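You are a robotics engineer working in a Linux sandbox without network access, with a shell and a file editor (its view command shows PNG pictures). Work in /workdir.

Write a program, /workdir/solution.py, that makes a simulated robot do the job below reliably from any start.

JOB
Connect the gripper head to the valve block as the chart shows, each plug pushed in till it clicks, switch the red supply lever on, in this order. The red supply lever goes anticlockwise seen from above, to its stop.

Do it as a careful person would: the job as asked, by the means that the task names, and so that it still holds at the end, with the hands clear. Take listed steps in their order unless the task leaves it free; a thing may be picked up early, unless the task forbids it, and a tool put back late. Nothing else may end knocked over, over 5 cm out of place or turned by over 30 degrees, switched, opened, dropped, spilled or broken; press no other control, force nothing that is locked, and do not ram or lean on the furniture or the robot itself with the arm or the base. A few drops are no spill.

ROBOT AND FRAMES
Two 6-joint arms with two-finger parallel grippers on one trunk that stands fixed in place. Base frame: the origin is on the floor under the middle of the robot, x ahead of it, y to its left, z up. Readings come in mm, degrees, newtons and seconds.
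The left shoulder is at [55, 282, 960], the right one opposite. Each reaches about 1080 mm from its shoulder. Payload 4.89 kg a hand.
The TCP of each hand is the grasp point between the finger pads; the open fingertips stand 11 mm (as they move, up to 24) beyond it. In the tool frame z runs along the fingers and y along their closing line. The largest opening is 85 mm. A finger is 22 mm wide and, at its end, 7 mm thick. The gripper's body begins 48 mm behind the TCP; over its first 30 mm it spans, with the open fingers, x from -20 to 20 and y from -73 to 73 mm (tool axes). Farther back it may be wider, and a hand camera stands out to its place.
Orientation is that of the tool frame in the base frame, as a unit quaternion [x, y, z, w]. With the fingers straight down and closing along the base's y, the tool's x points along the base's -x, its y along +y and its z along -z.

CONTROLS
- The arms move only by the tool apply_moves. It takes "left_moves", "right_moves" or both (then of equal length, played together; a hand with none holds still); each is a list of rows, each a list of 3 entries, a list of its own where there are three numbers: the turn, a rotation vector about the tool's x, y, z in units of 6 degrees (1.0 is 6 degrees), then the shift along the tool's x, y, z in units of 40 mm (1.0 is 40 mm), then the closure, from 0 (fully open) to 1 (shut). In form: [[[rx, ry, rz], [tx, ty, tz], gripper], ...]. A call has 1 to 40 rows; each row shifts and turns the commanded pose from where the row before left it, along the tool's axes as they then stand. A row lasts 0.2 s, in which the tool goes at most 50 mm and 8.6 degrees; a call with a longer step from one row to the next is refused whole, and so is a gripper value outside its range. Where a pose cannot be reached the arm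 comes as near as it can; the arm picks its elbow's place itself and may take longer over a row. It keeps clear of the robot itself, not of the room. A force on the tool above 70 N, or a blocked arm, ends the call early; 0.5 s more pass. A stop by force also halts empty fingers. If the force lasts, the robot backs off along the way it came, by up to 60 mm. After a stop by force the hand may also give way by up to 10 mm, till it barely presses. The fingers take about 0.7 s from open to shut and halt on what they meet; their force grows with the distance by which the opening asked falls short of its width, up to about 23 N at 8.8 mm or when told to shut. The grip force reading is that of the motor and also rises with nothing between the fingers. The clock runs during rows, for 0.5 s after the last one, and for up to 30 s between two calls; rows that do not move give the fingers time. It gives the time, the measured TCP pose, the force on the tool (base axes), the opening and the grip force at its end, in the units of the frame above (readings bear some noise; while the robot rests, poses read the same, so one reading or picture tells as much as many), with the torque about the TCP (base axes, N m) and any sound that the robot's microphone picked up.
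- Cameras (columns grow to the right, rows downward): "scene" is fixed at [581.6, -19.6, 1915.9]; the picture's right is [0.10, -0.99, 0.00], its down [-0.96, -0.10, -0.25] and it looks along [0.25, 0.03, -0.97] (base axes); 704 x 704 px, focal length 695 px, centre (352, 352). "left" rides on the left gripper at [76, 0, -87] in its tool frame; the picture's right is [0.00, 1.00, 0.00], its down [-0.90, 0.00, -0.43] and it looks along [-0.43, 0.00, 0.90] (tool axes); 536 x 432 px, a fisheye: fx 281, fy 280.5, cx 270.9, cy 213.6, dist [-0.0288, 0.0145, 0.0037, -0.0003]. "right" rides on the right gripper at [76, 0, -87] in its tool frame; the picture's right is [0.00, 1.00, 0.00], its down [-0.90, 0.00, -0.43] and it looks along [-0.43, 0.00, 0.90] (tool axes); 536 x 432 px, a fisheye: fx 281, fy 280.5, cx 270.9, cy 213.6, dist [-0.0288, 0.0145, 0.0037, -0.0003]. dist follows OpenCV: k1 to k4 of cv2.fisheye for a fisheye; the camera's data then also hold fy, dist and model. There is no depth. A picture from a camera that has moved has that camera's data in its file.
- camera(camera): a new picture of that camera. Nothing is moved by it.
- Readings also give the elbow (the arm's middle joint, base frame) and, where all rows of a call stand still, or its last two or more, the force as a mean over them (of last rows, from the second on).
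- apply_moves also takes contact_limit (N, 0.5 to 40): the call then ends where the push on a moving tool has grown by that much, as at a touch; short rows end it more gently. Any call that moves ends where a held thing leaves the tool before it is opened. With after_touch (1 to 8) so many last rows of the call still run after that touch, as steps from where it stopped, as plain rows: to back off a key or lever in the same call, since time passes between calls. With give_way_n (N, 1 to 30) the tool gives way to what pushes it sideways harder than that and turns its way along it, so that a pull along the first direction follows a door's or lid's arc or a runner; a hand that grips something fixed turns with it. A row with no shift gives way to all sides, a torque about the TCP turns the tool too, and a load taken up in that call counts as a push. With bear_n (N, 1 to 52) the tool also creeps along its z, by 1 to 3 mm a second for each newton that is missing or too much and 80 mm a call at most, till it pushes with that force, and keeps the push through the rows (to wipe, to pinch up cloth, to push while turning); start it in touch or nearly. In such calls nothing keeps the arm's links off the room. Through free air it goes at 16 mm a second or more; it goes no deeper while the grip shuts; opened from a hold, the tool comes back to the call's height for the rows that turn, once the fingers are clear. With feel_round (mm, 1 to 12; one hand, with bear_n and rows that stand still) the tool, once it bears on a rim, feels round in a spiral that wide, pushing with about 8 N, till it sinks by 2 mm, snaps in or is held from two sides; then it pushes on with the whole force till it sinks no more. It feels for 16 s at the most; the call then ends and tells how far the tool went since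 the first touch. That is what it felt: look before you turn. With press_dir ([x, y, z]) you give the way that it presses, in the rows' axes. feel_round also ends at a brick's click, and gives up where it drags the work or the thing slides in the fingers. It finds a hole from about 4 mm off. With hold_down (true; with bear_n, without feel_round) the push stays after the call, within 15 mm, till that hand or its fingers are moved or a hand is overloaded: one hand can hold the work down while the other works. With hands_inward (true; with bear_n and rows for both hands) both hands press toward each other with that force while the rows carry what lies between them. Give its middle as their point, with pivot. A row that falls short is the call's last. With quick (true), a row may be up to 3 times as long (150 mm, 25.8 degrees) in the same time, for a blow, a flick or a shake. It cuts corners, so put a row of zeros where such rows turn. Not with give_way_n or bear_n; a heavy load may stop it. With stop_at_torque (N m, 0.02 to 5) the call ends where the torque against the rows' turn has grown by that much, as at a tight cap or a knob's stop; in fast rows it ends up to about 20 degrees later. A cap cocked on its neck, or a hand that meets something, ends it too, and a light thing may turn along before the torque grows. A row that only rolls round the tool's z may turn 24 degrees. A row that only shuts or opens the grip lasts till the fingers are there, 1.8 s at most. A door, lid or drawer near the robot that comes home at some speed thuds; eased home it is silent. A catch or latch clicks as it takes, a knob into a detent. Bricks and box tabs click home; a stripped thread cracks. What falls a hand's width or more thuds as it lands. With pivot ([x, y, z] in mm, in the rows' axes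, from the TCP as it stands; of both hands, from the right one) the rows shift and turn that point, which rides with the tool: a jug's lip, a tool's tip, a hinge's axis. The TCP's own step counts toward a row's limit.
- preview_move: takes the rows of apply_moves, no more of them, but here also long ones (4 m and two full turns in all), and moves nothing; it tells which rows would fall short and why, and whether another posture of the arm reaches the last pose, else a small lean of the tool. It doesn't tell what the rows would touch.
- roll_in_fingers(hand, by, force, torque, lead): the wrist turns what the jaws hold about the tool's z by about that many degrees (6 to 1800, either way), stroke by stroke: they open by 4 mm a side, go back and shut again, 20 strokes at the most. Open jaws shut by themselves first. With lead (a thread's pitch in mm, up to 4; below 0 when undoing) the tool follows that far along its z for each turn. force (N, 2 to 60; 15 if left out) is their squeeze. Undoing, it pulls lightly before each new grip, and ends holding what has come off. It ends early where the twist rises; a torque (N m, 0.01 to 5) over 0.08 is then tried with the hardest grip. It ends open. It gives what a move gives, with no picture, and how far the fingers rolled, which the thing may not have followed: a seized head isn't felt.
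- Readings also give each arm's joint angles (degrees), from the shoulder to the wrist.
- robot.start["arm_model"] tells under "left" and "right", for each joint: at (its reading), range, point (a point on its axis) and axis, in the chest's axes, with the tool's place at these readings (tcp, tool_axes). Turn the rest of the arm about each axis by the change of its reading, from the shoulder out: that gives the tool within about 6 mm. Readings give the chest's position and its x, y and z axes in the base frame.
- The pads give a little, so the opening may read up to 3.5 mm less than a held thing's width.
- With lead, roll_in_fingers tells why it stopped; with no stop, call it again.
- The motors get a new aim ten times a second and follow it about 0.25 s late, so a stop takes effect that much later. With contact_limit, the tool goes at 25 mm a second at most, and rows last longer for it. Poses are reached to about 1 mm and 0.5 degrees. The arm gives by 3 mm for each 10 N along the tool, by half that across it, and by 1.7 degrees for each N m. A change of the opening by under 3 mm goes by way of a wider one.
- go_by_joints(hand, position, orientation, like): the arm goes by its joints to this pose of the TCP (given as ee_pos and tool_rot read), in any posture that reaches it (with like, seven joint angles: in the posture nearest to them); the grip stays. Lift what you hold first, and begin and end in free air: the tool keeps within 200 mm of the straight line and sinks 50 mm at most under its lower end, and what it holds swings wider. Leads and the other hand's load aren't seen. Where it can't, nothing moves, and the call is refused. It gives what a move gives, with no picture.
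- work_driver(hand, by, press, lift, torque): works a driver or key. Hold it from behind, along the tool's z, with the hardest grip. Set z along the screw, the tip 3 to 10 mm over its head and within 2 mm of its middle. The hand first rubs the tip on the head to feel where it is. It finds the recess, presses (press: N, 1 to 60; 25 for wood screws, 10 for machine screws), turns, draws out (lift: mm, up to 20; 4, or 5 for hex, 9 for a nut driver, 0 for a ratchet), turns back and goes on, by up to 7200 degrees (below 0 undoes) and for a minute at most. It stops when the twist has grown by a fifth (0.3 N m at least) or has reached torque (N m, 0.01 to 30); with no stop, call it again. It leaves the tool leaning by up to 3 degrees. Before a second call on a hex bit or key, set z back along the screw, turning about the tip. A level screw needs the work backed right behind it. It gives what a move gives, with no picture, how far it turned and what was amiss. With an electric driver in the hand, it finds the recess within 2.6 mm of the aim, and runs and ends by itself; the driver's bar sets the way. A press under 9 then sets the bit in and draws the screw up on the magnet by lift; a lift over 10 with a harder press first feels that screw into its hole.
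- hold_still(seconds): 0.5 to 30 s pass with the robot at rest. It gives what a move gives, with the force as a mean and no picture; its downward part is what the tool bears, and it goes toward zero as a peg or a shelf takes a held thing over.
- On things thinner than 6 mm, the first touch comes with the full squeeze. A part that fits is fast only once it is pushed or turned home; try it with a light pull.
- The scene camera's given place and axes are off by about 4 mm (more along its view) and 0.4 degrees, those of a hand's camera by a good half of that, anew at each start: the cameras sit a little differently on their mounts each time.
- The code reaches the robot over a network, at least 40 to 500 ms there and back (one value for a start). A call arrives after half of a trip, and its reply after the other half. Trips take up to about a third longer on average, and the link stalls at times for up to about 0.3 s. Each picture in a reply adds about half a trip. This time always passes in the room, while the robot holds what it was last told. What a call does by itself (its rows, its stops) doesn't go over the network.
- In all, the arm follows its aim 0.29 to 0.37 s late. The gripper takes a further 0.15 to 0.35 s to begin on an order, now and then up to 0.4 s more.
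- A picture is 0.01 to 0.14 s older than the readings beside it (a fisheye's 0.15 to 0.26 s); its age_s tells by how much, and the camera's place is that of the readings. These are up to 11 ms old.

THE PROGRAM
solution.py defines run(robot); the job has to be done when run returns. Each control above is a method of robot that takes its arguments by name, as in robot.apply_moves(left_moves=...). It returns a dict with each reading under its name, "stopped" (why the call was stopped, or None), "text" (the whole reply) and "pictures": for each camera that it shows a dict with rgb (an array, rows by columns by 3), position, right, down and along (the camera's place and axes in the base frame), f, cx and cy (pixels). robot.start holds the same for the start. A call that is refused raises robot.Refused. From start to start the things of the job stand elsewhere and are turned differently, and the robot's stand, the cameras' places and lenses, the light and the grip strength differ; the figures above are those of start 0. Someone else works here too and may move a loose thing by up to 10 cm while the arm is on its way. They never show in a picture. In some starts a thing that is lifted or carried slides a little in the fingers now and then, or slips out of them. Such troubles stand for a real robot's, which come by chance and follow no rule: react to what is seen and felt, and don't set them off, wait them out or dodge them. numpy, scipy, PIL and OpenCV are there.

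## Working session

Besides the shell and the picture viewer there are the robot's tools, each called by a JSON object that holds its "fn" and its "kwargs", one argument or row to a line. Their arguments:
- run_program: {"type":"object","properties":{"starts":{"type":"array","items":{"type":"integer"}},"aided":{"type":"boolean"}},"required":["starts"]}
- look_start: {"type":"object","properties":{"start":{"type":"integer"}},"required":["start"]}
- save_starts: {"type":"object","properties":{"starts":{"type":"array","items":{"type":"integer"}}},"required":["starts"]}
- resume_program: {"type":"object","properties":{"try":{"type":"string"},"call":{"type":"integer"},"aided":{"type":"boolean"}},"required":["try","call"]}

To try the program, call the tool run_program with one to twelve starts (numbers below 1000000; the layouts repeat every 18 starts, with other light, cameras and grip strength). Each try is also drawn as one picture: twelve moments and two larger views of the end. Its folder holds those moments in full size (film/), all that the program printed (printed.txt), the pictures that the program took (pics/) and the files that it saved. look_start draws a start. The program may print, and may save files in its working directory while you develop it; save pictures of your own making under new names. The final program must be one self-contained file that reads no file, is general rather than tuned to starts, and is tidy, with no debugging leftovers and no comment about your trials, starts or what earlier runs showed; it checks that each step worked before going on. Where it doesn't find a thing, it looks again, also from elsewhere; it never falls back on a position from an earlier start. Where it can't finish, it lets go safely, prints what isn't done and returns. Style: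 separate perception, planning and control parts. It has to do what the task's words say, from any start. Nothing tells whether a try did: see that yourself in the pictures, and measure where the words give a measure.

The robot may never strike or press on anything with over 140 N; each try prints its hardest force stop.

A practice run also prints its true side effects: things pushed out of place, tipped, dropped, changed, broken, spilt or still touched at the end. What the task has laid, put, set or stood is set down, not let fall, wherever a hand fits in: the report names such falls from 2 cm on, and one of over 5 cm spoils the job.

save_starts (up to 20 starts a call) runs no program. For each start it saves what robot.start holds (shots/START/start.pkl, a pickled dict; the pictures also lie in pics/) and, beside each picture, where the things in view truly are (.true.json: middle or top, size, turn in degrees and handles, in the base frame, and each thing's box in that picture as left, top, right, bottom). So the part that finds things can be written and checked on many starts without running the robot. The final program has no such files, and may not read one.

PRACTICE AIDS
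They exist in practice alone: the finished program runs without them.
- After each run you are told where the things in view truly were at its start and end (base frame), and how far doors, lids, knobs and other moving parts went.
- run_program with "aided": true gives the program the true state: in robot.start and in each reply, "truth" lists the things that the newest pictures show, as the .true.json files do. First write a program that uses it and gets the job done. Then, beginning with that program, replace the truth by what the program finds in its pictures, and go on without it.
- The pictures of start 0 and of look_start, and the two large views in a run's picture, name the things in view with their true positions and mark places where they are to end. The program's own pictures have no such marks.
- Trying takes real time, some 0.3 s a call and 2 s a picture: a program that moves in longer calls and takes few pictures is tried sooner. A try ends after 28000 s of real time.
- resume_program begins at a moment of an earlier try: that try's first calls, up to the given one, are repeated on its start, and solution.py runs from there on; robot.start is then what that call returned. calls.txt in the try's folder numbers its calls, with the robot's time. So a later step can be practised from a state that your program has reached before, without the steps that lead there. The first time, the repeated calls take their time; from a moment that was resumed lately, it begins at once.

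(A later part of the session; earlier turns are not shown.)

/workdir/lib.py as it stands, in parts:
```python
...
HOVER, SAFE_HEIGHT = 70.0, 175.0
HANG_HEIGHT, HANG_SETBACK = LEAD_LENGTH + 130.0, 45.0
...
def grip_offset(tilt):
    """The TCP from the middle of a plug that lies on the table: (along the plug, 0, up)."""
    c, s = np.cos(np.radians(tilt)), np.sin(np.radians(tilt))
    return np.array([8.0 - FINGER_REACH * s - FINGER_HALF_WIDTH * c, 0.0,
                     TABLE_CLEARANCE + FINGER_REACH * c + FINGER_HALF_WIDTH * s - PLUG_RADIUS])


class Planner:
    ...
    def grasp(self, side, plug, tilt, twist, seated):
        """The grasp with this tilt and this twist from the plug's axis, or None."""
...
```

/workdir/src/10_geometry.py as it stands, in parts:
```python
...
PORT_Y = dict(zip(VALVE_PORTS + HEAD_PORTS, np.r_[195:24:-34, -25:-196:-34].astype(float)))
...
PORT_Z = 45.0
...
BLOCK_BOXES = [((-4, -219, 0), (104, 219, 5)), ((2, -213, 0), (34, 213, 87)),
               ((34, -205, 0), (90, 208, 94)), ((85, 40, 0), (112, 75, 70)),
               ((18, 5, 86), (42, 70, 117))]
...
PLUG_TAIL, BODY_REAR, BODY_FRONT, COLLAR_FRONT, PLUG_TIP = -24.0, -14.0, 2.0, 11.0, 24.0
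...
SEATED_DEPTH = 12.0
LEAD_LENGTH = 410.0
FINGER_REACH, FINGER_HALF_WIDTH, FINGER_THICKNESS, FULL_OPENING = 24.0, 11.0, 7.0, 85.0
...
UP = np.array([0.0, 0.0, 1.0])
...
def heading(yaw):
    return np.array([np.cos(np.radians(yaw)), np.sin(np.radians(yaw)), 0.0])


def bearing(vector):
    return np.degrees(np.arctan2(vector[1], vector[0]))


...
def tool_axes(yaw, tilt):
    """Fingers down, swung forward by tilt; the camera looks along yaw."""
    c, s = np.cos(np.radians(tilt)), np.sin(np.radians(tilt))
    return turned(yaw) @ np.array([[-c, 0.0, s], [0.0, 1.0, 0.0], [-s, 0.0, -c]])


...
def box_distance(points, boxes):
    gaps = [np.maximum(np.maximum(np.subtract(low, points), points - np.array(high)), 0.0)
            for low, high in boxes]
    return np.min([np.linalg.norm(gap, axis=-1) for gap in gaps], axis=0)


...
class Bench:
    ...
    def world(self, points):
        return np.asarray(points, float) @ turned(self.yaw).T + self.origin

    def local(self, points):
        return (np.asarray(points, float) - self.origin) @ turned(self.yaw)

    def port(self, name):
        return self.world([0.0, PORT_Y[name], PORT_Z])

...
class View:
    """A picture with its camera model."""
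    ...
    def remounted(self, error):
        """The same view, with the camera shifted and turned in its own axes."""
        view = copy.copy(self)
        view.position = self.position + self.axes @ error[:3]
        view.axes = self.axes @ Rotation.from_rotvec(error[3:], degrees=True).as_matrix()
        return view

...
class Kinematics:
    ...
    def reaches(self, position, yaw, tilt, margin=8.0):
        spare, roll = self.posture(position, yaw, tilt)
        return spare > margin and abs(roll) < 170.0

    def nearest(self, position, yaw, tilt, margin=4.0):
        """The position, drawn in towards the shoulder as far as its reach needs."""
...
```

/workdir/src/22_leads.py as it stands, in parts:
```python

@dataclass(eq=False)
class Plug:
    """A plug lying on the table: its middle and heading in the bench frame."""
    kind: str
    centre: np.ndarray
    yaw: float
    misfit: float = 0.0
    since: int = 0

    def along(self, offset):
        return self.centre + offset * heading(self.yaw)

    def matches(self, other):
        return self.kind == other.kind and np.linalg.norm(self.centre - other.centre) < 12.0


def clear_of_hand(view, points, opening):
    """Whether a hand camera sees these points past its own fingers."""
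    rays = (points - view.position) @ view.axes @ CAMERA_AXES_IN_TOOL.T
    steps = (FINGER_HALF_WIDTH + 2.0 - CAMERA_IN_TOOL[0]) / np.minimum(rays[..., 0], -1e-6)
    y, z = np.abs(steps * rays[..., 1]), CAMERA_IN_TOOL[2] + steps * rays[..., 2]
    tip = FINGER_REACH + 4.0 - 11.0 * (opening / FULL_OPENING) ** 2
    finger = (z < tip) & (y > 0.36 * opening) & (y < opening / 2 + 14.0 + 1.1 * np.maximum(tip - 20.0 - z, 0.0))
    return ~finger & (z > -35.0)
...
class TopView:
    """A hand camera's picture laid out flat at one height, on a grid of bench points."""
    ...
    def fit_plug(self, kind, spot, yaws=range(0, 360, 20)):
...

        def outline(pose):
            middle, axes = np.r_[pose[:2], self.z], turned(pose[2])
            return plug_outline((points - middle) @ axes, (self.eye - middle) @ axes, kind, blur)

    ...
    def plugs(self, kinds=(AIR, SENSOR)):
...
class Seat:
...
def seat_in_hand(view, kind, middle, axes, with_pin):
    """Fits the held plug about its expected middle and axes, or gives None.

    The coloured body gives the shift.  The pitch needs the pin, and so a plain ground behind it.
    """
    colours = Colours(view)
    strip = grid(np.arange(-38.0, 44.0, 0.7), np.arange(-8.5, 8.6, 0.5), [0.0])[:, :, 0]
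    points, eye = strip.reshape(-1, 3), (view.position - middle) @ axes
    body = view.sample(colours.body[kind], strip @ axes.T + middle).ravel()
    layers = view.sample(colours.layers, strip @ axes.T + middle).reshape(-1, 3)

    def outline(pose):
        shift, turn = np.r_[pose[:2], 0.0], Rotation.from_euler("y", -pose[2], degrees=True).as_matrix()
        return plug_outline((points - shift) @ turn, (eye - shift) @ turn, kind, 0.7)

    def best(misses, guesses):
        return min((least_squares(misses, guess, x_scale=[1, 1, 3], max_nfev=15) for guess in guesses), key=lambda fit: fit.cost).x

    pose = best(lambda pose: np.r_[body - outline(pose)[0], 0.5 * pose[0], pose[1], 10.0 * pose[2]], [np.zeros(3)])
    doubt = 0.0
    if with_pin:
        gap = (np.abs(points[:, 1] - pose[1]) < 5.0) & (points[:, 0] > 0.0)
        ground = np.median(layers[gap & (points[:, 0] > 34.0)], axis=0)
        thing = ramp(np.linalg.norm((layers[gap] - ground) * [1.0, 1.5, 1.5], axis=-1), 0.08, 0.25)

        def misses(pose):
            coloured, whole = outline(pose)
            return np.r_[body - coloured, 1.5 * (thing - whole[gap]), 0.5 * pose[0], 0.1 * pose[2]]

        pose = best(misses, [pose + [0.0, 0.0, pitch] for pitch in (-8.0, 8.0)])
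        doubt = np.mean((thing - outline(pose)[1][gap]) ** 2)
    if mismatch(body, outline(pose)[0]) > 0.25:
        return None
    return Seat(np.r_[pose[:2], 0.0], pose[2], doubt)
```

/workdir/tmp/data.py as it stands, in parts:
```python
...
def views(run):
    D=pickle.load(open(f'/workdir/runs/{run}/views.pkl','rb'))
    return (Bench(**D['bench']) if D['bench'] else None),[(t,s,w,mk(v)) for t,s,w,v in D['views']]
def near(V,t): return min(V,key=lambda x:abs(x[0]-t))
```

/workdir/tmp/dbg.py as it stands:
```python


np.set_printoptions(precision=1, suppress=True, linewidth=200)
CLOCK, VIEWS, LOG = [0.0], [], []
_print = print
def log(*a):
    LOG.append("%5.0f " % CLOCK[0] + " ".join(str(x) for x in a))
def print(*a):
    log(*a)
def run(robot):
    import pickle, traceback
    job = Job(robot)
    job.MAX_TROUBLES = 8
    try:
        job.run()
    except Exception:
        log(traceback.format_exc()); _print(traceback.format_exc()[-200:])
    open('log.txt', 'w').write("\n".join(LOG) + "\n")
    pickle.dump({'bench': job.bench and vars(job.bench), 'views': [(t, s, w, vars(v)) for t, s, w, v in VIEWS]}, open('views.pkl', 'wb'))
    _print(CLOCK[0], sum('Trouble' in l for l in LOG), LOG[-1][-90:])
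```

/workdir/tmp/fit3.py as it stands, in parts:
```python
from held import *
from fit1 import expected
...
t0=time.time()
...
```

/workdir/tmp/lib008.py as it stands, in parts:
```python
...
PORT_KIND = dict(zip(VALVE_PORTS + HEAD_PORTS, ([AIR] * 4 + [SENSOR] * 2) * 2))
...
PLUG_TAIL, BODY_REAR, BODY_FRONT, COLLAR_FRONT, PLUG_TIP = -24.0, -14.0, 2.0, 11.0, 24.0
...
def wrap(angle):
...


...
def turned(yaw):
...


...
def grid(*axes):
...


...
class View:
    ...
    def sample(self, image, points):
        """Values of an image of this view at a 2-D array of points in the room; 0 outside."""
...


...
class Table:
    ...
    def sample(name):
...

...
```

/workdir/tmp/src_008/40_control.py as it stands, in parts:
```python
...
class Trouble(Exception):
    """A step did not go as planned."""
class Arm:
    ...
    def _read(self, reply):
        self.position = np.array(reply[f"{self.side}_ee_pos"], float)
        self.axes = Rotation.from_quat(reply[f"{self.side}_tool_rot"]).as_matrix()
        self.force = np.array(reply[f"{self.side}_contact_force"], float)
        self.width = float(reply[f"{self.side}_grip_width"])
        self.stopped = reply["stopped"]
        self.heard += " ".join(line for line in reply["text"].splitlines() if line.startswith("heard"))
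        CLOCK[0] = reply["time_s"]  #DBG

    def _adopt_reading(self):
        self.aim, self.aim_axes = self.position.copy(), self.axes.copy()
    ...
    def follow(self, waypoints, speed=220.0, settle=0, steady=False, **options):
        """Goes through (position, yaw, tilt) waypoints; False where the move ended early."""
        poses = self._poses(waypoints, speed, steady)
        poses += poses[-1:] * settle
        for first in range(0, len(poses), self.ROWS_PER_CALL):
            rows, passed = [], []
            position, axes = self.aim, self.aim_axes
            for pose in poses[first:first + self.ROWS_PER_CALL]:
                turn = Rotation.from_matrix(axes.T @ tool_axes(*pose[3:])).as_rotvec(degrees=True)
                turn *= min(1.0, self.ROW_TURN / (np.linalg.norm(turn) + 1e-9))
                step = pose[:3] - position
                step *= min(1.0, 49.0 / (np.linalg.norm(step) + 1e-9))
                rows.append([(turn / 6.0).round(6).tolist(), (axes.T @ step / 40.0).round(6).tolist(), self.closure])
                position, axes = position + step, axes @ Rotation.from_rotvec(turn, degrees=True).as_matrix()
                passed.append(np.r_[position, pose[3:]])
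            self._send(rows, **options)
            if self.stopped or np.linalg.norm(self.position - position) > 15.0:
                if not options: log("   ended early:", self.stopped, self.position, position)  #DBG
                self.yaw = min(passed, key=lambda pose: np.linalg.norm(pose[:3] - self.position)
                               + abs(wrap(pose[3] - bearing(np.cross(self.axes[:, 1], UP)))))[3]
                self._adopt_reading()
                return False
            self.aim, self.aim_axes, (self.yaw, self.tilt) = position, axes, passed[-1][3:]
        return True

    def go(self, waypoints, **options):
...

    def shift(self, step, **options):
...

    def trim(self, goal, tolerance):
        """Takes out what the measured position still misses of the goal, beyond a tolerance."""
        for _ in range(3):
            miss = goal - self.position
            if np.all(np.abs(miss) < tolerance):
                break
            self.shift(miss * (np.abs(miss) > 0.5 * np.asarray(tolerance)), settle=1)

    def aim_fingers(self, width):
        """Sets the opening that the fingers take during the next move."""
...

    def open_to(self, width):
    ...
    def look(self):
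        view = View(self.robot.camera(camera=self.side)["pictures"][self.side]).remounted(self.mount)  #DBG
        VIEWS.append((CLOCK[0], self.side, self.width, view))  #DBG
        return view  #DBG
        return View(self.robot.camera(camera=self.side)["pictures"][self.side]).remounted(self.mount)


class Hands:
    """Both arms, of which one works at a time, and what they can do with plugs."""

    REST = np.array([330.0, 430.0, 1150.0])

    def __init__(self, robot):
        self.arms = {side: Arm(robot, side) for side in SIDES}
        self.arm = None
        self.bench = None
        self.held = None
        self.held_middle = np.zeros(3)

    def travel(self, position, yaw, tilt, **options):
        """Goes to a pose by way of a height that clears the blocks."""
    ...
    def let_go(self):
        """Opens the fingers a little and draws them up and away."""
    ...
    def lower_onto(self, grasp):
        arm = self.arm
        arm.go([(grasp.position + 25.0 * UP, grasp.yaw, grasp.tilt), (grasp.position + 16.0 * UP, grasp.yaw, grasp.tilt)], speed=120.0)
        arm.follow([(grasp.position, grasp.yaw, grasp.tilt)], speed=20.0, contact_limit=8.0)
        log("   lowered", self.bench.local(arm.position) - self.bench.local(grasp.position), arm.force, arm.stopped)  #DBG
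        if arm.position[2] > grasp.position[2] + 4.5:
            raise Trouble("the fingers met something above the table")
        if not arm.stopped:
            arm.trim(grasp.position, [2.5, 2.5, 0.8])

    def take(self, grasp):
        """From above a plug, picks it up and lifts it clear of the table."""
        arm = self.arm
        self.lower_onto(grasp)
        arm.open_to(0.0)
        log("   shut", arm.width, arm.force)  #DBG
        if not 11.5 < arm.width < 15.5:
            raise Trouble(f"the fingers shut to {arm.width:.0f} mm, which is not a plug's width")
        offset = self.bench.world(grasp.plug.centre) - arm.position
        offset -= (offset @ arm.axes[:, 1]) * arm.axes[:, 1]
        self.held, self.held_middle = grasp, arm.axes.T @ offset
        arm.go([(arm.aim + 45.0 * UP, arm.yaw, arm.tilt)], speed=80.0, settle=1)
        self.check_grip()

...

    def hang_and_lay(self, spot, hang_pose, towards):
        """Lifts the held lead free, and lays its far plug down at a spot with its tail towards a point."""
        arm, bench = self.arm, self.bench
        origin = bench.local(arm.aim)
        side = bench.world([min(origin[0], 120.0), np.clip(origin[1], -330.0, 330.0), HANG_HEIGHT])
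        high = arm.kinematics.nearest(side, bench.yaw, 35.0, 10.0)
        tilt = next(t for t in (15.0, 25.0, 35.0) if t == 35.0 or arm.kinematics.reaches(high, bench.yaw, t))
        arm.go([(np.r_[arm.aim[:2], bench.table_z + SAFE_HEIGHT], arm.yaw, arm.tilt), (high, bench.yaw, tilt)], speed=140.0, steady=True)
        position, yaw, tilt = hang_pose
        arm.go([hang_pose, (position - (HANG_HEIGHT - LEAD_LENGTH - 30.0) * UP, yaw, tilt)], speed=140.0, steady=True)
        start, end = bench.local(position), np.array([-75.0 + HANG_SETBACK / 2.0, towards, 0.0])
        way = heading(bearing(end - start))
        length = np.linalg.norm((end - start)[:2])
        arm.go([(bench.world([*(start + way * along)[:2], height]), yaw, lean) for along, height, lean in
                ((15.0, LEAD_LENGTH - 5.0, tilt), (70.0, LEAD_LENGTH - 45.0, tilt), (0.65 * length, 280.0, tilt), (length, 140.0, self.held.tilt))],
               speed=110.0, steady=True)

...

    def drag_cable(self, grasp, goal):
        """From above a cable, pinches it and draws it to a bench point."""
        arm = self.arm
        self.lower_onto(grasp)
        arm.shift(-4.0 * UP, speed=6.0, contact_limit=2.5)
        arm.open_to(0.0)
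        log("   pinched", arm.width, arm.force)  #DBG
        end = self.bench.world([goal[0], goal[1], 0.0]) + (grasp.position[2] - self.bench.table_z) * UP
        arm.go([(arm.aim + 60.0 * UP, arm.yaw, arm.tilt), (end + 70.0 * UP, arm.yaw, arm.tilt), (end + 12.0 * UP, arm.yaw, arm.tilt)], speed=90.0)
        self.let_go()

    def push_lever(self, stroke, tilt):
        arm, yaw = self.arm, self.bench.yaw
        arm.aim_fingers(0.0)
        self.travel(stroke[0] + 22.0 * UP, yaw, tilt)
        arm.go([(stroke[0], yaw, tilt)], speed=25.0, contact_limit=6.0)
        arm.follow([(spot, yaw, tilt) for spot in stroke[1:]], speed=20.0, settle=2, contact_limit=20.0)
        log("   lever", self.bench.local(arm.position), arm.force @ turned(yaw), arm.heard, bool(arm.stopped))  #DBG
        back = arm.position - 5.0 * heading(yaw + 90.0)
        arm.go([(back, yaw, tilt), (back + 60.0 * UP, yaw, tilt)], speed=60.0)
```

```bash
cd /workdir && python3 - <<'E'
p='src/22_leads.py'; s=open(p).read()
a=s.index("    strip = grid(np.arange(-38.0"); b=s.index("    def outline(pose):\n        shift, turn")
s=s[:a]+'''    eye = (view.position - middle) @ axes
    onward = np.array([eye[2], 0.0, -eye[0]]) / np.hypot(eye[0], eye[2])
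    tip = PLUG_TIP * onward[0] + 3.0
    ahead, across = grid(np.arange(-27.0, tip + 11.0, 0.5), np.arange(-8.5, 8.6, 0.5)).reshape(-1, 2).T
    points = np.outer(ahead, onward) + np.outer(across, [0.0, 1.0, 0.0])
    body = view.sample(colours.body[kind], (points @ axes.T + middle)[None])[0] * (ahead < 12.0)
    layers = view.sample(colours.layers, (points @ axes.T + middle)[None])[0]

'''+s[b:]
s=s.replace("gap = (np.abs(points[:, 1] - pose[1]) < 5.0) & (points[:, 0] > 0.0)","gap = (np.abs(across - pose[1]) < 5.0) & (ahead > 0.0)")
s=s.replace("gap & (points[:, 0] > 34.0)","gap & (ahead > tip + 5.0)").replace("outline(pose)[0]) > 0.25:","outline(pose)[0]) > 0.3:")
open(p,'w').write(s)
E
./build.sh tmp/dbg.py; cd tmp; python3 fit3.py | awk '{printf "%s  ;; ", substr($0,1,56)} NR%3==0{print ""}'
cat > cmp.py <<'E'
from data import *
import lib008,re
D=[]
for s in (0,2,7,10):
    run=f'008_start{s}'; b,V=views(run)
    for l in open(f'/workdir/runs/{run}/log.txt'):
        m=re.match(r'\s*(\d+) (LEAD|END) +(\w) \w+ \[(.*?)\]',l)
        if m: c=np.array(m.group(4).split(),float); k=PORT_KIND[m.group(3)]
        m=re.match(r'\s*(\d+) +hover \(',l)
        if m:
            t,sd,w,v=near(V,float(m.group(1)))
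            A=[p for p in TopView(v,b,c,60,.8,w).plugs([k]) if np.linalg.norm(p.centre-c)<12]; B=[p for p in lib008.TopView(v,b,c,60,.8,w).plugs([k]) if np.linalg.norm(p.centre-c)<12]
            if A and B: D.append([*((A[0].centre-B[0].centre)@turned(B[0].yaw))[:2],wrap(A[0].yaw-B[0].yaw),A[0].misfit,B[0].misfit])
            else: print(s,t,len(A),len(B))
D=np.array(D); print(len(D),D.mean(0).round(3),D.std(0))
E
python3 cmp.py
```

```text
0 87 a t10   0.0  -0.1  -4.2 0.040 | 0.4 -1.5   ;; 0 140 a t10   1.5  -0.2  -3.6 0.003 | 1.8 1.3   ;; 0 180 s t10   0.4  -0.1  -4.9 0.109 | 0.7 0.7   ;; 
0 237 s t10   2.7  -0.1  -4.2 0.006 | 2.8 2.6   ;; 0 289 s t10   2.6  -0.2  10.2 0.110 | 1.4 1.0   ;; 0 337 a t20  -1.9  -1.2 -14.7 0.098 | 1.5 1.3   ;; 
0 387 a t10   7.3  -0.7  52.4 0.220 | 1.8 2.0 0,0:-0.3 0  ;; 0 436 a t10   0.5  -0.7  -0.9 0.107 | -0.1 -0.5   ;; 0 488 a t10  -0.3  -0.7  -6.4 0.004 | 0.5 -0.2   ;; 
0 552 a t10  -1.4  -0.7  -5.3 0.004 | -0.8 None   ;; 0 580 a t0  -0.4  -0.6  -5.1 0.004 | -0.1 -0.8   ;; 0 635 a t10  -1.2  -0.7 -13.0 0.003 | -0.1 -0.0 0,0:3.5   ;; 
1 74 a t20   6.4  -2.6  19.8 0.121 | 3.6 3.1   ;; 1 117 a t10   5.8  -2.2   4.2 0.012 | 4.9 4.8   ;; 1 146 s t10   3.2  -2.6   9.2 0.058 | 2.0 1.9   ;; 
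1 186 s t10   5.5  -2.2   3.2 0.013 | 4.8 5.0   ;; 1 217 a t10   2.5  -2.5   3.2 0.271 | 2.0 2.6   ;; 1 260 a t10   4.3  -2.2   4.8 0.012 | 3.4 3.1   ;; 
1 298 s t20   3.5  -2.2   4.5 0.014 | 2.5 3.0   ;; 1 340 s t10   3.2  -2.2   3.6 0.013 | 2.4 1.6   ;; 1 380 a t10   0.0  -1.1  -2.7 0.003 | 0.0 -0.0   ;; 
1 430 a t10   3.0  -2.3   4.3 0.043 | 2.1 2.0   ;; 1 474 a t40   0.6  -1.3  -6.6 0.005 | 3.0 None   ;; 1 508 a t10   0.2  -1.4   5.5 0.244 | -0.3 -0.8 0,0:3.1   ;; 
1 571 a t10   3.1  -2.4   3.4 0.021 | 2.5 2.5 0,0:-0.9 0  ;; 1 619 a t10   4.8  -2.3   2.9 0.012 | 4.2 3.6   ;; 2 79 a t10   4.5  -0.1  -0.8 0.038 | 4.4 4.6   ;; 
2 127 a t10   3.3  -0.1  -0.4 0.012 | 3.3 2.9   ;; 2 163 s t10   3.0  -0.0   4.6 0.100 | 2.3 2.0   ;; 2 212 s t10   3.8   0.1  -4.4 0.005 | 3.9 4.3   ;; 
2 249 a t10   3.2  -0.0   1.8 0.006 | 2.8 2.9 0,0:-0.5 0  ;; 2 310 a t10   3.3  -0.1  -0.8 0.007 | 3.3 2.7   ;; 2 343 s t20   2.3  -0.2  -0.7 0.007 | 2.1 1.6   ;; 
2 387 s t10   2.8  -0.1  -1.4 0.010 | 2.6 2.2   ;; 2 439 a t20   4.4  -0.1   7.6 0.081 | 2.9 3.0   ;; 2 484 a t10   4.8  -0.0   9.2 0.010 | 3.5 3.7 0,0:1.1 0,  ;; 
2 634 a t10   3.7  -0.0   0.2 0.005 | 3.5 3.6 0,0:-0.9 0  ;; 2 700 a t10   1.4  -0.1   0.4 0.007 | 1.2 1.2   ;; 7 88 a t20   1.9  -2.8  24.1 0.187 | -1.1 -1.1   ;; 
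7 137 a t10  -0.8  -2.4  -2.6 0.006 | -0.7 -1.3   ;; 7 174 a t10   0.6  -2.6  -1.5 0.006 | 0.4 0.4   ;; 7 222 a t10  -1.8  -2.2  -3.1 0.121 | -1.6 -1.8   ;; 
7 257 a t10  -1.4  -2.4  -2.6 0.005 | -1.2 -1.3 0,0:-1.2  ;; 7 306 a t10   3.5  -2.4  49.0 0.168 | -1.4 -1.6   ;; 7 346 s t10  -0.2   3.9  -5.1 0.005 | -0.5 -0.3   ;; 
7 391 s t10  -1.1   3.8  -4.1 0.004 | -1.2 -1.4   ;; 7 428 s t10  -1.4   3.8  -5.4 0.006 | -1.4 -1.5   ;; 7 474 s t10  -1.1   3.8  -6.4 0.005 | -0.8 -1.2   ;; 
7 697 a t30   3.7   4.1  12.7 0.108 | -0.1 -0.6   ;; 7 746 a t10  -1.8  -2.3  -3.4 0.098 | -1.5 -1.8 0,0:-1.5  ;; 7 812 a t10   2.0  -2.5  37.8 0.234 | -1.6 -1.7   ;; 
10 77 s t10   3.8  -0.7   0.3 0.010 | 3.5 3.5 0,0:-1.3 0  ;; 10 142 s t10   0.1   0.4  -3.7 0.004 | 0.1 0.1   ;; 10 174 a t10   2.1   0.4  -1.6 0.004 | 2.1 2.2   ;; 
10 217 a t10  -1.7   0.3 -22.3 0.064 | 2.2 2.3   ;; 10 251 a t10   2.6   0.4  -2.3 0.002 | 2.8 2.8   ;; 10 297 a t10   1.6   0.5  -1.8 0.008 | 1.5 1.6   ;; 
10 331 a t30  -1.0   0.4  -7.4 0.007 | 1.2 1.0   ;; 10 379 a t10   1.2   0.5  -2.8 0.031 | 1.4 1.0   ;; 10 442 a t10   3.5   0.9  37.4 0.152 | 0.9 0.7   ;; 
10 489 a t10   1.1   0.5   0.2 0.042 | 0.7 0.5   ;; 10 529 s t30   6.3  -0.6  -2.1 0.004 | 6.3 6.6 0,0:1.4 0  ;; 10 597 s t10   4.3  -0.0  14.9 0.189 | 3.7 None   ;; 
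10 632 s t10   3.0  -0.8  -4.1 0.016 | 3.0 3.5   ;; 10 676 s t10   5.0  -0.7   2.5 0.059 | 4.5 4.4   ;; 16 72 a t10  -2.2  -0.6   0.0 0.004 | -2.1 -2.3   ;; 
16 113 a t10  -1.5  -0.5  -4.8 0.016 | -1.0 -1.2   ;; 16 142 a t10  -1.0  -0.5  -4.1 0.004 | -0.5 -0.8   ;; 16 185 a t10  -2.5  -0.5  -4.2 0.004 | -2.0 -2.2   ;; 
16 238 s t30  -0.8  -0.5  -3.8 0.005 | 0.0 -0.2   ;; 16 285 s t10   1.3  -0.5  39.8 0.114 | -1.0 -0.7   ;; 16 321 a t40  -3.7  -0.1   2.2 0.018 | -4.6 -4.6 0,0:-3.  ;; 
16 376 a t10  -2.7  -0.6  -4.9 0.130 | -2.4 -2.5   ;; 16 503 a t0   7.8   2.5  -1.1 0.028 | 7.5 8.0 0,0:1.7 P1  ;; 26.551069974899292  ;; 
59 [ 0.09 -0.01 -0.03  0.03  0.03] [0.05 0.03 0.15 0.02 0.02]
```

```bash
cd /workdir && grep -n "def seat_in_hand" -A42 src/22_leads.py | head -60 && python3 - <<'E'
p='src/40_control.py'; s=open(p).read()
s=s.replace('''        CLOCK[0] = reply["time_s"]  #DBG
''','''        CLOCK[0] = reply["time_s"]  #DBG
        if self.stopped: log("   STOP", str(self.stopped)[:110])  #DBG
''')
s=s.replace('''        view = View(self.robot.camera(camera=self.side)["pictures"][self.side]).remounted(self.mount)  #DBG
        VIEWS.append((CLOCK[0], self.side, self.width, view))  #DBG
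        return view  #DBG
        return View(self.robot.camera(camera=self.side)["pictures"][self.side]).remounted(self.mount)
''','''        view = View(self.robot.camera(camera=self.side)["pictures"][self.side]).remounted(self.mount)
        view.tool = (self.position, self.axes)  #DBG
        VIEWS.append((CLOCK[0], self.side, self.width, view))  #DBG
        return view
''')
s=s.replace('''class Hands:
    """Both arms, of which one works at a time, and what they can do with plugs."""

    REST = np.array([330.0, 430.0, 1150.0])
''','''@dataclass
class Held:
    """A plug in the fingers: its middle in the tool frame, and the hand's tilt at which it is level."""
    kind: str
    middle: np.ndarray
    tilt: float

    @property
    def axes(self):
        return tool_axes(0.0, self.tilt).T

    @property
    def tip(self):
        return self.middle + PLUG_TIP * self.axes[:, 0]


class Hands:
    """Both arms, of which one works at a time, and what they can do with plugs."""

    REST = np.array([330.0, 430.0, 1150.0])
    GAUGE_SPOTS = ((-130.0, 0.0), (-150.0, 25.0), (-150.0, -25.0), (-175.0, 0.0))
    PROBES = ((0, 0), (0, -2.4), (0, 2.4), (2.2, 0), (-2.2, 0), (2.2, -2.4), (-2.2, -2.4), (2.2, 2.4), (-2.2, 2.4), (0, -4.8), (0, 4.8))
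''')
s=s.replace('''        self.held = None
        self.held_middle = np.zeros(3)

    def travel''','''        self.held = None

    def travel''')
a=s.index('        self.held, self.held_middle = grasp'); b=s.index('    def hang_and_lay')
s=s[:a]+'''        self.held = Held(grasp.plug.kind, arm.axes.T @ offset, grasp.tilt)
        arm.go([(arm.aim + 45.0 * UP, arm.yaw, arm.tilt)], speed=80.0)
        self.check_grip()

    def check_grip(self):
        if not self.arm.holding:
            raise Trouble("the plug has slipped out of the fingers")

    def see_held(self, with_pin):
        self.check_grip()
        arm, held = self.arm, self.held
        return seat_in_hand(arm.look(), held.kind, arm.position + arm.axes @ held.middle, arm.axes @ held.axes, with_pin)

    def gauge(self, name):
        """Measures how the plug sits in the fingers, against the bare table before a port."""
        arm, held, seats = self.arm, self.held, []
        for ahead, left in self.GAUGE_SPOTS:
            spot = self.place_for(held.middle, [ahead, PORT_Y[name] + left, 60.0], 0.0)
            way = [(spot + 50.0 * UP, self.bench.yaw, 0.0)] * (not seats) + [(spot, self.bench.yaw, 0.0)]
            arm.go(way, speed=130.0, settle=1)
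            seats.append(self.see_held(with_pin=True))
            log("   gauge", seats[-1] and (seats[-1].shift[:2], round(seats[-1].pitch, 1), round(seats[-1].doubt, 3)), arm.width)  #DBG
            if seats[-1] and seats[-1].doubt < 0.025:
                break
        seat = min(filter(None, seats), key=lambda seat: seat.doubt, default=None)
        if seat and seat.doubt > 0.06:
            seat = self.see_held(with_pin=False)
        if not seat:
            raise Trouble("the plug can't be made out in the fingers")
        held.middle = held.middle + held.axes @ seat.shift
        held.tilt -= seat.pitch
        slide = (held.middle @ held.axes + grip_offset(held.tilt))[0]
        if not (-6.0 < slide < 9.0 and -14.0 < held.tilt < 52.0):
            raise Trouble("the plug has slid too far in the fingers")

'''+s[b:]
a=s.index('    def hang_and_lay'); b=s.index('    def drag_cable')
s=s[:a]+'''    def hang_and_lay(self, hang_pose, towards):
        """Lifts the held lead free, and lays its far plug down with its tail towards a port."""
        arm, bench = self.arm, self.bench
        position, yaw, tilt = hang_pose
        origin = bench.local(arm.aim)
        side = bench.world([min(origin[0], 120.0), np.clip(origin[1], -330.0, 330.0), HANG_HEIGHT])
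        high = arm.kinematics.nearest(side, yaw, 35.0, 10.0)
        lean = next(t for t in (tilt, tilt + 10.0, 35.0) if t >= 35.0 or arm.kinematics.reaches(high, yaw, t))
        arm.go([(np.r_[arm.aim[:2], bench.table_z + SAFE_HEIGHT], arm.yaw, arm.tilt), (high, yaw, lean)], speed=140.0, steady=True)
        arm.go([hang_pose, (position - (HANG_HEIGHT - LEAD_LENGTH - 50.0) * UP, yaw, tilt)], speed=140.0, steady=True, settle=15)
        start, end = bench.local(position), np.array([-55.0, PORT_Y[towards], 0.0])
        way, length = heading(bearing(end - start)), np.linalg.norm((end - start)[:2])
        arm.go([(bench.world([*(start + way * along)[:2], height]), yaw, lean) for along, height, lean in
                ((0.0, LEAD_LENGTH + 30.0, tilt), (15.0, LEAD_LENGTH - 5.0, tilt), (70.0, LEAD_LENGTH - 45.0, tilt),
                 (0.65 * length, 280.0, tilt), (length, 140.0, self.held.tilt))], speed=110.0, steady=True)

    def place_for(self, point, spot, tilt):
        """Where the TCP is when a point of the tool frame is at a bench point and the hand faces the ports."""
        return self.bench.world(spot) - tool_axes(self.bench.yaw, tilt) @ point

    def depth(self):
        """How far the held plug's tip is past the ports' mouths."""
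        return self.bench.local(self.arm.position + self.arm.axes @ self.held.tip)[0]

    def insert(self, name):
        """Carries the held plug to a port, pushes it in till it clicks, and lets go."""
        arm = self.arm
        for _ in range(3):
            self.gauge(name)
            if self.find_hole(name) and self.push_home(name):
                return
            arm.go([(arm.aim - (self.depth() + 25.0) * heading(self.bench.yaw), arm.yaw, arm.tilt)], speed=25.0)
        raise Trouble(f"the plug doesn't go into port {name}")

    def find_hole(self, name):
        """Feels for the port with the plug's tip; True once the tip is in its mouth."""
        arm, bench, held = self.arm, self.bench, self.held
        forward = heading(bench.yaw)

        def at(depth, left, up, tilt):
            return self.place_for(held.tip, [depth, PORT_Y[name] + left, PORT_Z + up], tilt)

        tilts = np.clip(held.tilt, 0.0, 42.0) + np.arange(0.0, 13.0, 3.0)
        tilt = next((t for t in tilts if arm.kinematics.reaches(at(SEATED_DEPTH + 5.0, 0, 0, t), bench.yaw, t, 4.0)), tilts[-1])
        arm.go([(at(-45.0, 0, 14.0, tilt), bench.yaw, tilt), (at(-16.0, 0, 0, tilt), bench.yaw, tilt)], speed=110.0)
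        face, drift = 0.0, np.zeros(3)
        for left, up in self.PROBES:
            goal = at(face - 5.0, left, up, tilt)
            arm.go([(goal + drift, bench.yaw, tilt)], speed=40.0, settle=1)
            arm.trim(goal, [1.5, 0.5, 0.5], bench.yaw)
            idle, drift = arm.force @ forward, arm.aim - goal
            arm.shift((face + 4.0 - self.depth()) * forward, speed=9.0, settle=2, contact_limit=8.0)
            log("   probe", left, up, "tip", bench.local(arm.position + arm.axes @ held.tip) - [0, PORT_Y[name], PORT_Z], arm.force @ turned(bench.yaw), "tilt %.0f" % tilt)  #DBG
            self.check_grip()
            push = idle - arm.force @ forward
            if self.depth() > face + 1.5 and push < 7.0 and not arm.stopped:
                return True
            if self.depth() > 5.0:
                return True
            face = np.clip(self.depth(), -4.0, 2.0)
            arm.shift((face - 4.0 - self.depth()) * forward, speed=30.0)
        return False

    def push_home(self, name):
        """Pushes the plug in from the port's mouth; lets go of it and gives True once it has clicked."""
        arm, bench, held = self.arm, self.bench, self.held
        goal = self.place_for(held.middle, [SEATED_DEPTH + 4.5 - PLUG_TIP, PORT_Y[name], PORT_Z], arm.tilt)
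        step = (goal - arm.position) @ turned(bench.yaw) * [1.0, 0.0, 0.7]
        arm.heard = ""
        arm.shift(turned(bench.yaw) @ step, speed=8.0, settle=2, contact_limit=24.0)
        log("   pushed depth %.1f" % self.depth(), arm.force @ turned(bench.yaw), arm.heard)  #DBG
        clicked = "snap" in arm.heard
        if not clicked:
            seat = self.see_held(with_pin=False)
            log("   seen", seat and seat.shift, self.depth())  #DBG
            if not seat or self.depth() + seat.shift[0] < 6.0:
                return False
        arm.follow([(arm.position - 1.0 * heading(bench.yaw), arm.yaw, arm.tilt)], speed=30.0)
        if not clicked:
            self.held = None
            arm.open_to(24.0)
            self.shove(name)
        self.let_go()
        return True

    def shove(self, name):
        """Pushes a plug that sits in its port on its shoulder, with the fingers round its tail."""
        arm, bench = self.arm, self.bench
        c, s = np.cos(np.radians(arm.tilt)), np.sin(np.radians(arm.tilt))
        corner = np.array([FINGER_REACH * s + FINGER_HALF_WIDTH * c, 0.0, FINGER_HALF_WIDTH * s - FINGER_REACH * c])
        shoulder = np.array([BODY_REAR - SEATED_DEPTH, PORT_Y[name], PORT_Z - 4.0])
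        start = bench.world(shoulder - corner - [12.0, 0.0, 0.0])
        arm.go([(start, bench.yaw, arm.tilt)], speed=40.0, settle=1)
        arm.trim(start, [2.0, 0.7, 0.7], bench.yaw)
        arm.open_to(8.0)
        arm.shift(20.0 * heading(bench.yaw), speed=8.0, settle=2, contact_limit=24.0)
        short = (shoulder - corner - bench.local(arm.position))[0]
        log("   shoved", short, arm.force @ turned(bench.yaw), arm.heard)  #DBG
        borne = arm.stopped or arm.force @ heading(bench.yaw) < -12.0
        arm.shift(-6.0 * heading(bench.yaw), speed=30.0)
        if "snap" not in arm.heard and not (borne and abs(short) < 3.0):
            raise Trouble(f"the plug in port {name} didn't click")

    def set_down(self, spot, yaw):
        """Lays the held plug on the table at a bench point."""
        arm, tilt = self.arm, np.clip(self.held.tilt, 0.0, 40.0)
        position = self.bench.world(spot) - tool_axes(yaw, tilt) @ self.held.middle
        self.travel(position + 18.0 * UP, yaw, tilt, speed=120.0)
        arm.shift(-17.5 * UP, speed=15.0, contact_limit=5.0)
        self.let_go()

'''+s[b:]
a=s.index('    def drag_cable')
s=s[:a]+'''    def drag_cable(self, grasp, goal):
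        """From above a cable, pinches it and draws it to a bench point."""
        arm, bench = self.arm, self.bench
        self.lower_onto(grasp)
        arm.shift(-4.0 * UP, speed=6.0, contact_limit=2.5)
        arm.open_to(0.0)
        log("   pinched", arm.width, arm.force)  #DBG
        end = bench.world([goal[0], goal[1], grasp.position[2] - bench.table_z])
        way = bench.local(np.linspace(arm.aim, end, 20))
        lift = (60.0 if box_distance(way, BLOCK_BOXES).min() > 70.0 else 170.0) * UP
        arm.go([(spot, arm.yaw, arm.tilt) for spot in (arm.aim + lift, 0.3 * arm.aim + 0.7 * end + lift, end + 70.0 * UP, end + 12.0 * UP)], speed=90.0)
        self.let_go()

    def push_lever(self, stroke, tilt):
        """Pushes the handle round with the shut fingers, the last stretch slowly till its stop is felt."""
        arm, yaw = self.arm, self.bench.yaw
        arm.aim_fingers(0.0)
        self.travel(stroke[0] + 22.0 * UP, yaw, tilt)
        arm.go([(stroke[0], yaw, tilt)], speed=15.0, contact_limit=6.0)
        if arm.follow([(spot, yaw, tilt) for spot in stroke[1:-5]], speed=15.0, contact_limit=20.0):
            log("   lever", self.bench.local(arm.position), arm.force @ turned(yaw), arm.heard)  #DBG
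            arm.follow([(spot, yaw, tilt) for spot in stroke[-5:]], speed=5.0, settle=2, contact_limit=12.0)
        log("   lever", self.bench.local(arm.position), arm.force @ turned(yaw), arm.heard)  #DBG
        back = arm.position - 5.0 * heading(yaw + 90.0)
        arm.go([(back, yaw, tilt), (back + 60.0 * UP, yaw, tilt)], speed=60.0)
'''
s=s.replace('''    def trim(self, goal, tolerance):
        """Takes out what the measured position still misses of the goal, beyond a tolerance."""
        for _ in range(3):
            miss = goal - self.position
            if np.all(np.abs(miss) < tolerance):
                break
            self.shift(miss * (np.abs(miss) > 0.5 * np.asarray(tolerance)), settle=1)
''','''    def trim(self, goal, tolerance, yaw):
        """Takes out what the measured position misses of the goal, beyond a tolerance (along yaw, across, up)."""
        for _ in range(3):
            miss = (goal - self.position) @ turned(yaw)
            if np.all(np.abs(miss) < tolerance):
                break
            self.shift(turned(yaw) @ (miss * (np.abs(miss) > 0.5 * np.asarray(tolerance))), settle=1)
''')
s=s.replace("arm.trim(grasp.position, [2.5, 2.5, 0.8])","arm.trim(grasp.position, [2.0, 2.5, 0.8], grasp.yaw)")
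s=s.replace('''                if not options: log("   ended early:", self.stopped, self.position, position)  #DBG''','''                if not self.stopped: log("   ended early:", self.position, position)  #DBG''')
open(p,'w').write(s)
E
```

```text
166:def seat_in_hand(view, kind, middle, axes, with_pin):
167-    """Fits the held plug about its expected middle and axes, or gives None.
168-
169-    The coloured body gives the shift.  The pitch needs the pin, and so a plain ground behind it.
170-    """
171-    colours = Colours(view)
172-    eye = (view.position - middle) @ axes
173-    onward = np.array([eye[2], 0.0, -eye[0]]) / np.hypot(eye[0], eye[2])
174-    tip = PLUG_TIP * onward[0] + 3.0
175-    ahead, across = grid(np.arange(-27.0, tip + 11.0, 0.5), np.arange(-8.5, 8.6, 0.5)).reshape(-1, 2).T
176-    points = np.outer(ahead, onward) + np.outer(across, [0.0, 1.0, 0.0])
177-    body = view.sample(colours.body[kind], (points @ axes.T + middle)[None])[0] * (ahead < 12.0)
178-    layers = view.sample(colours.layers, (points @ axes.T + middle)[None])[0]
179-
180-    def outline(pose):
181-        shift, turn = np.r_[pose[:2], 0.0], Rotation.from_euler("y", -pose[2], degrees=True).as_matrix()
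182-        return plug_outline((points - shift) @ turn, (eye - shift) @ turn, kind, 0.7)
183-
184-    def best(misses, guesses):
185-        return min((least_squares(misses, guess, x_scale=[1, 1, 3], max_nfev=15) for guess in guesses), key=lambda fit: fit.cost).x
186-
187-    pose = best(lambda pose: np.r_[body - outline(pose)[0], 0.5 * pose[0], pose[1], 10.0 * pose[2]], [np.zeros(3)])
188-    doubt = 0.0
189-    if with_pin:
190-        gap = (np.abs(across - pose[1]) < 5.0) & (ahead > 0.0)
191-        ground = np.median(layers[gap & (ahead > tip + 5.0)], axis=0)
192-        thing = ramp(np.linalg.norm((layers[gap] - ground) * [1.0, 1.5, 1.5], axis=-1), 0.08, 0.25)
193-
194-        def misses(pose):
195-            coloured, whole = outline(pose)
196-            return np.r_[body - coloured, 1.5 * (thing - whole[gap]), 0.5 * pose[0], 0.1 * pose[2]]
197-
198-        pose = best(misses, [pose + [0.0, 0.0, pitch] for pitch in (-8.0, 8.0)])
199-        doubt = np.mean((thing - outline(pose)[1][gap]) ** 2)
200-    if mismatch(body, outline(pose)[0]) > 0.3:
201-        return None
202-    return Seat(np.r_[pose[:2], 0.0], pose[2], doubt)
```

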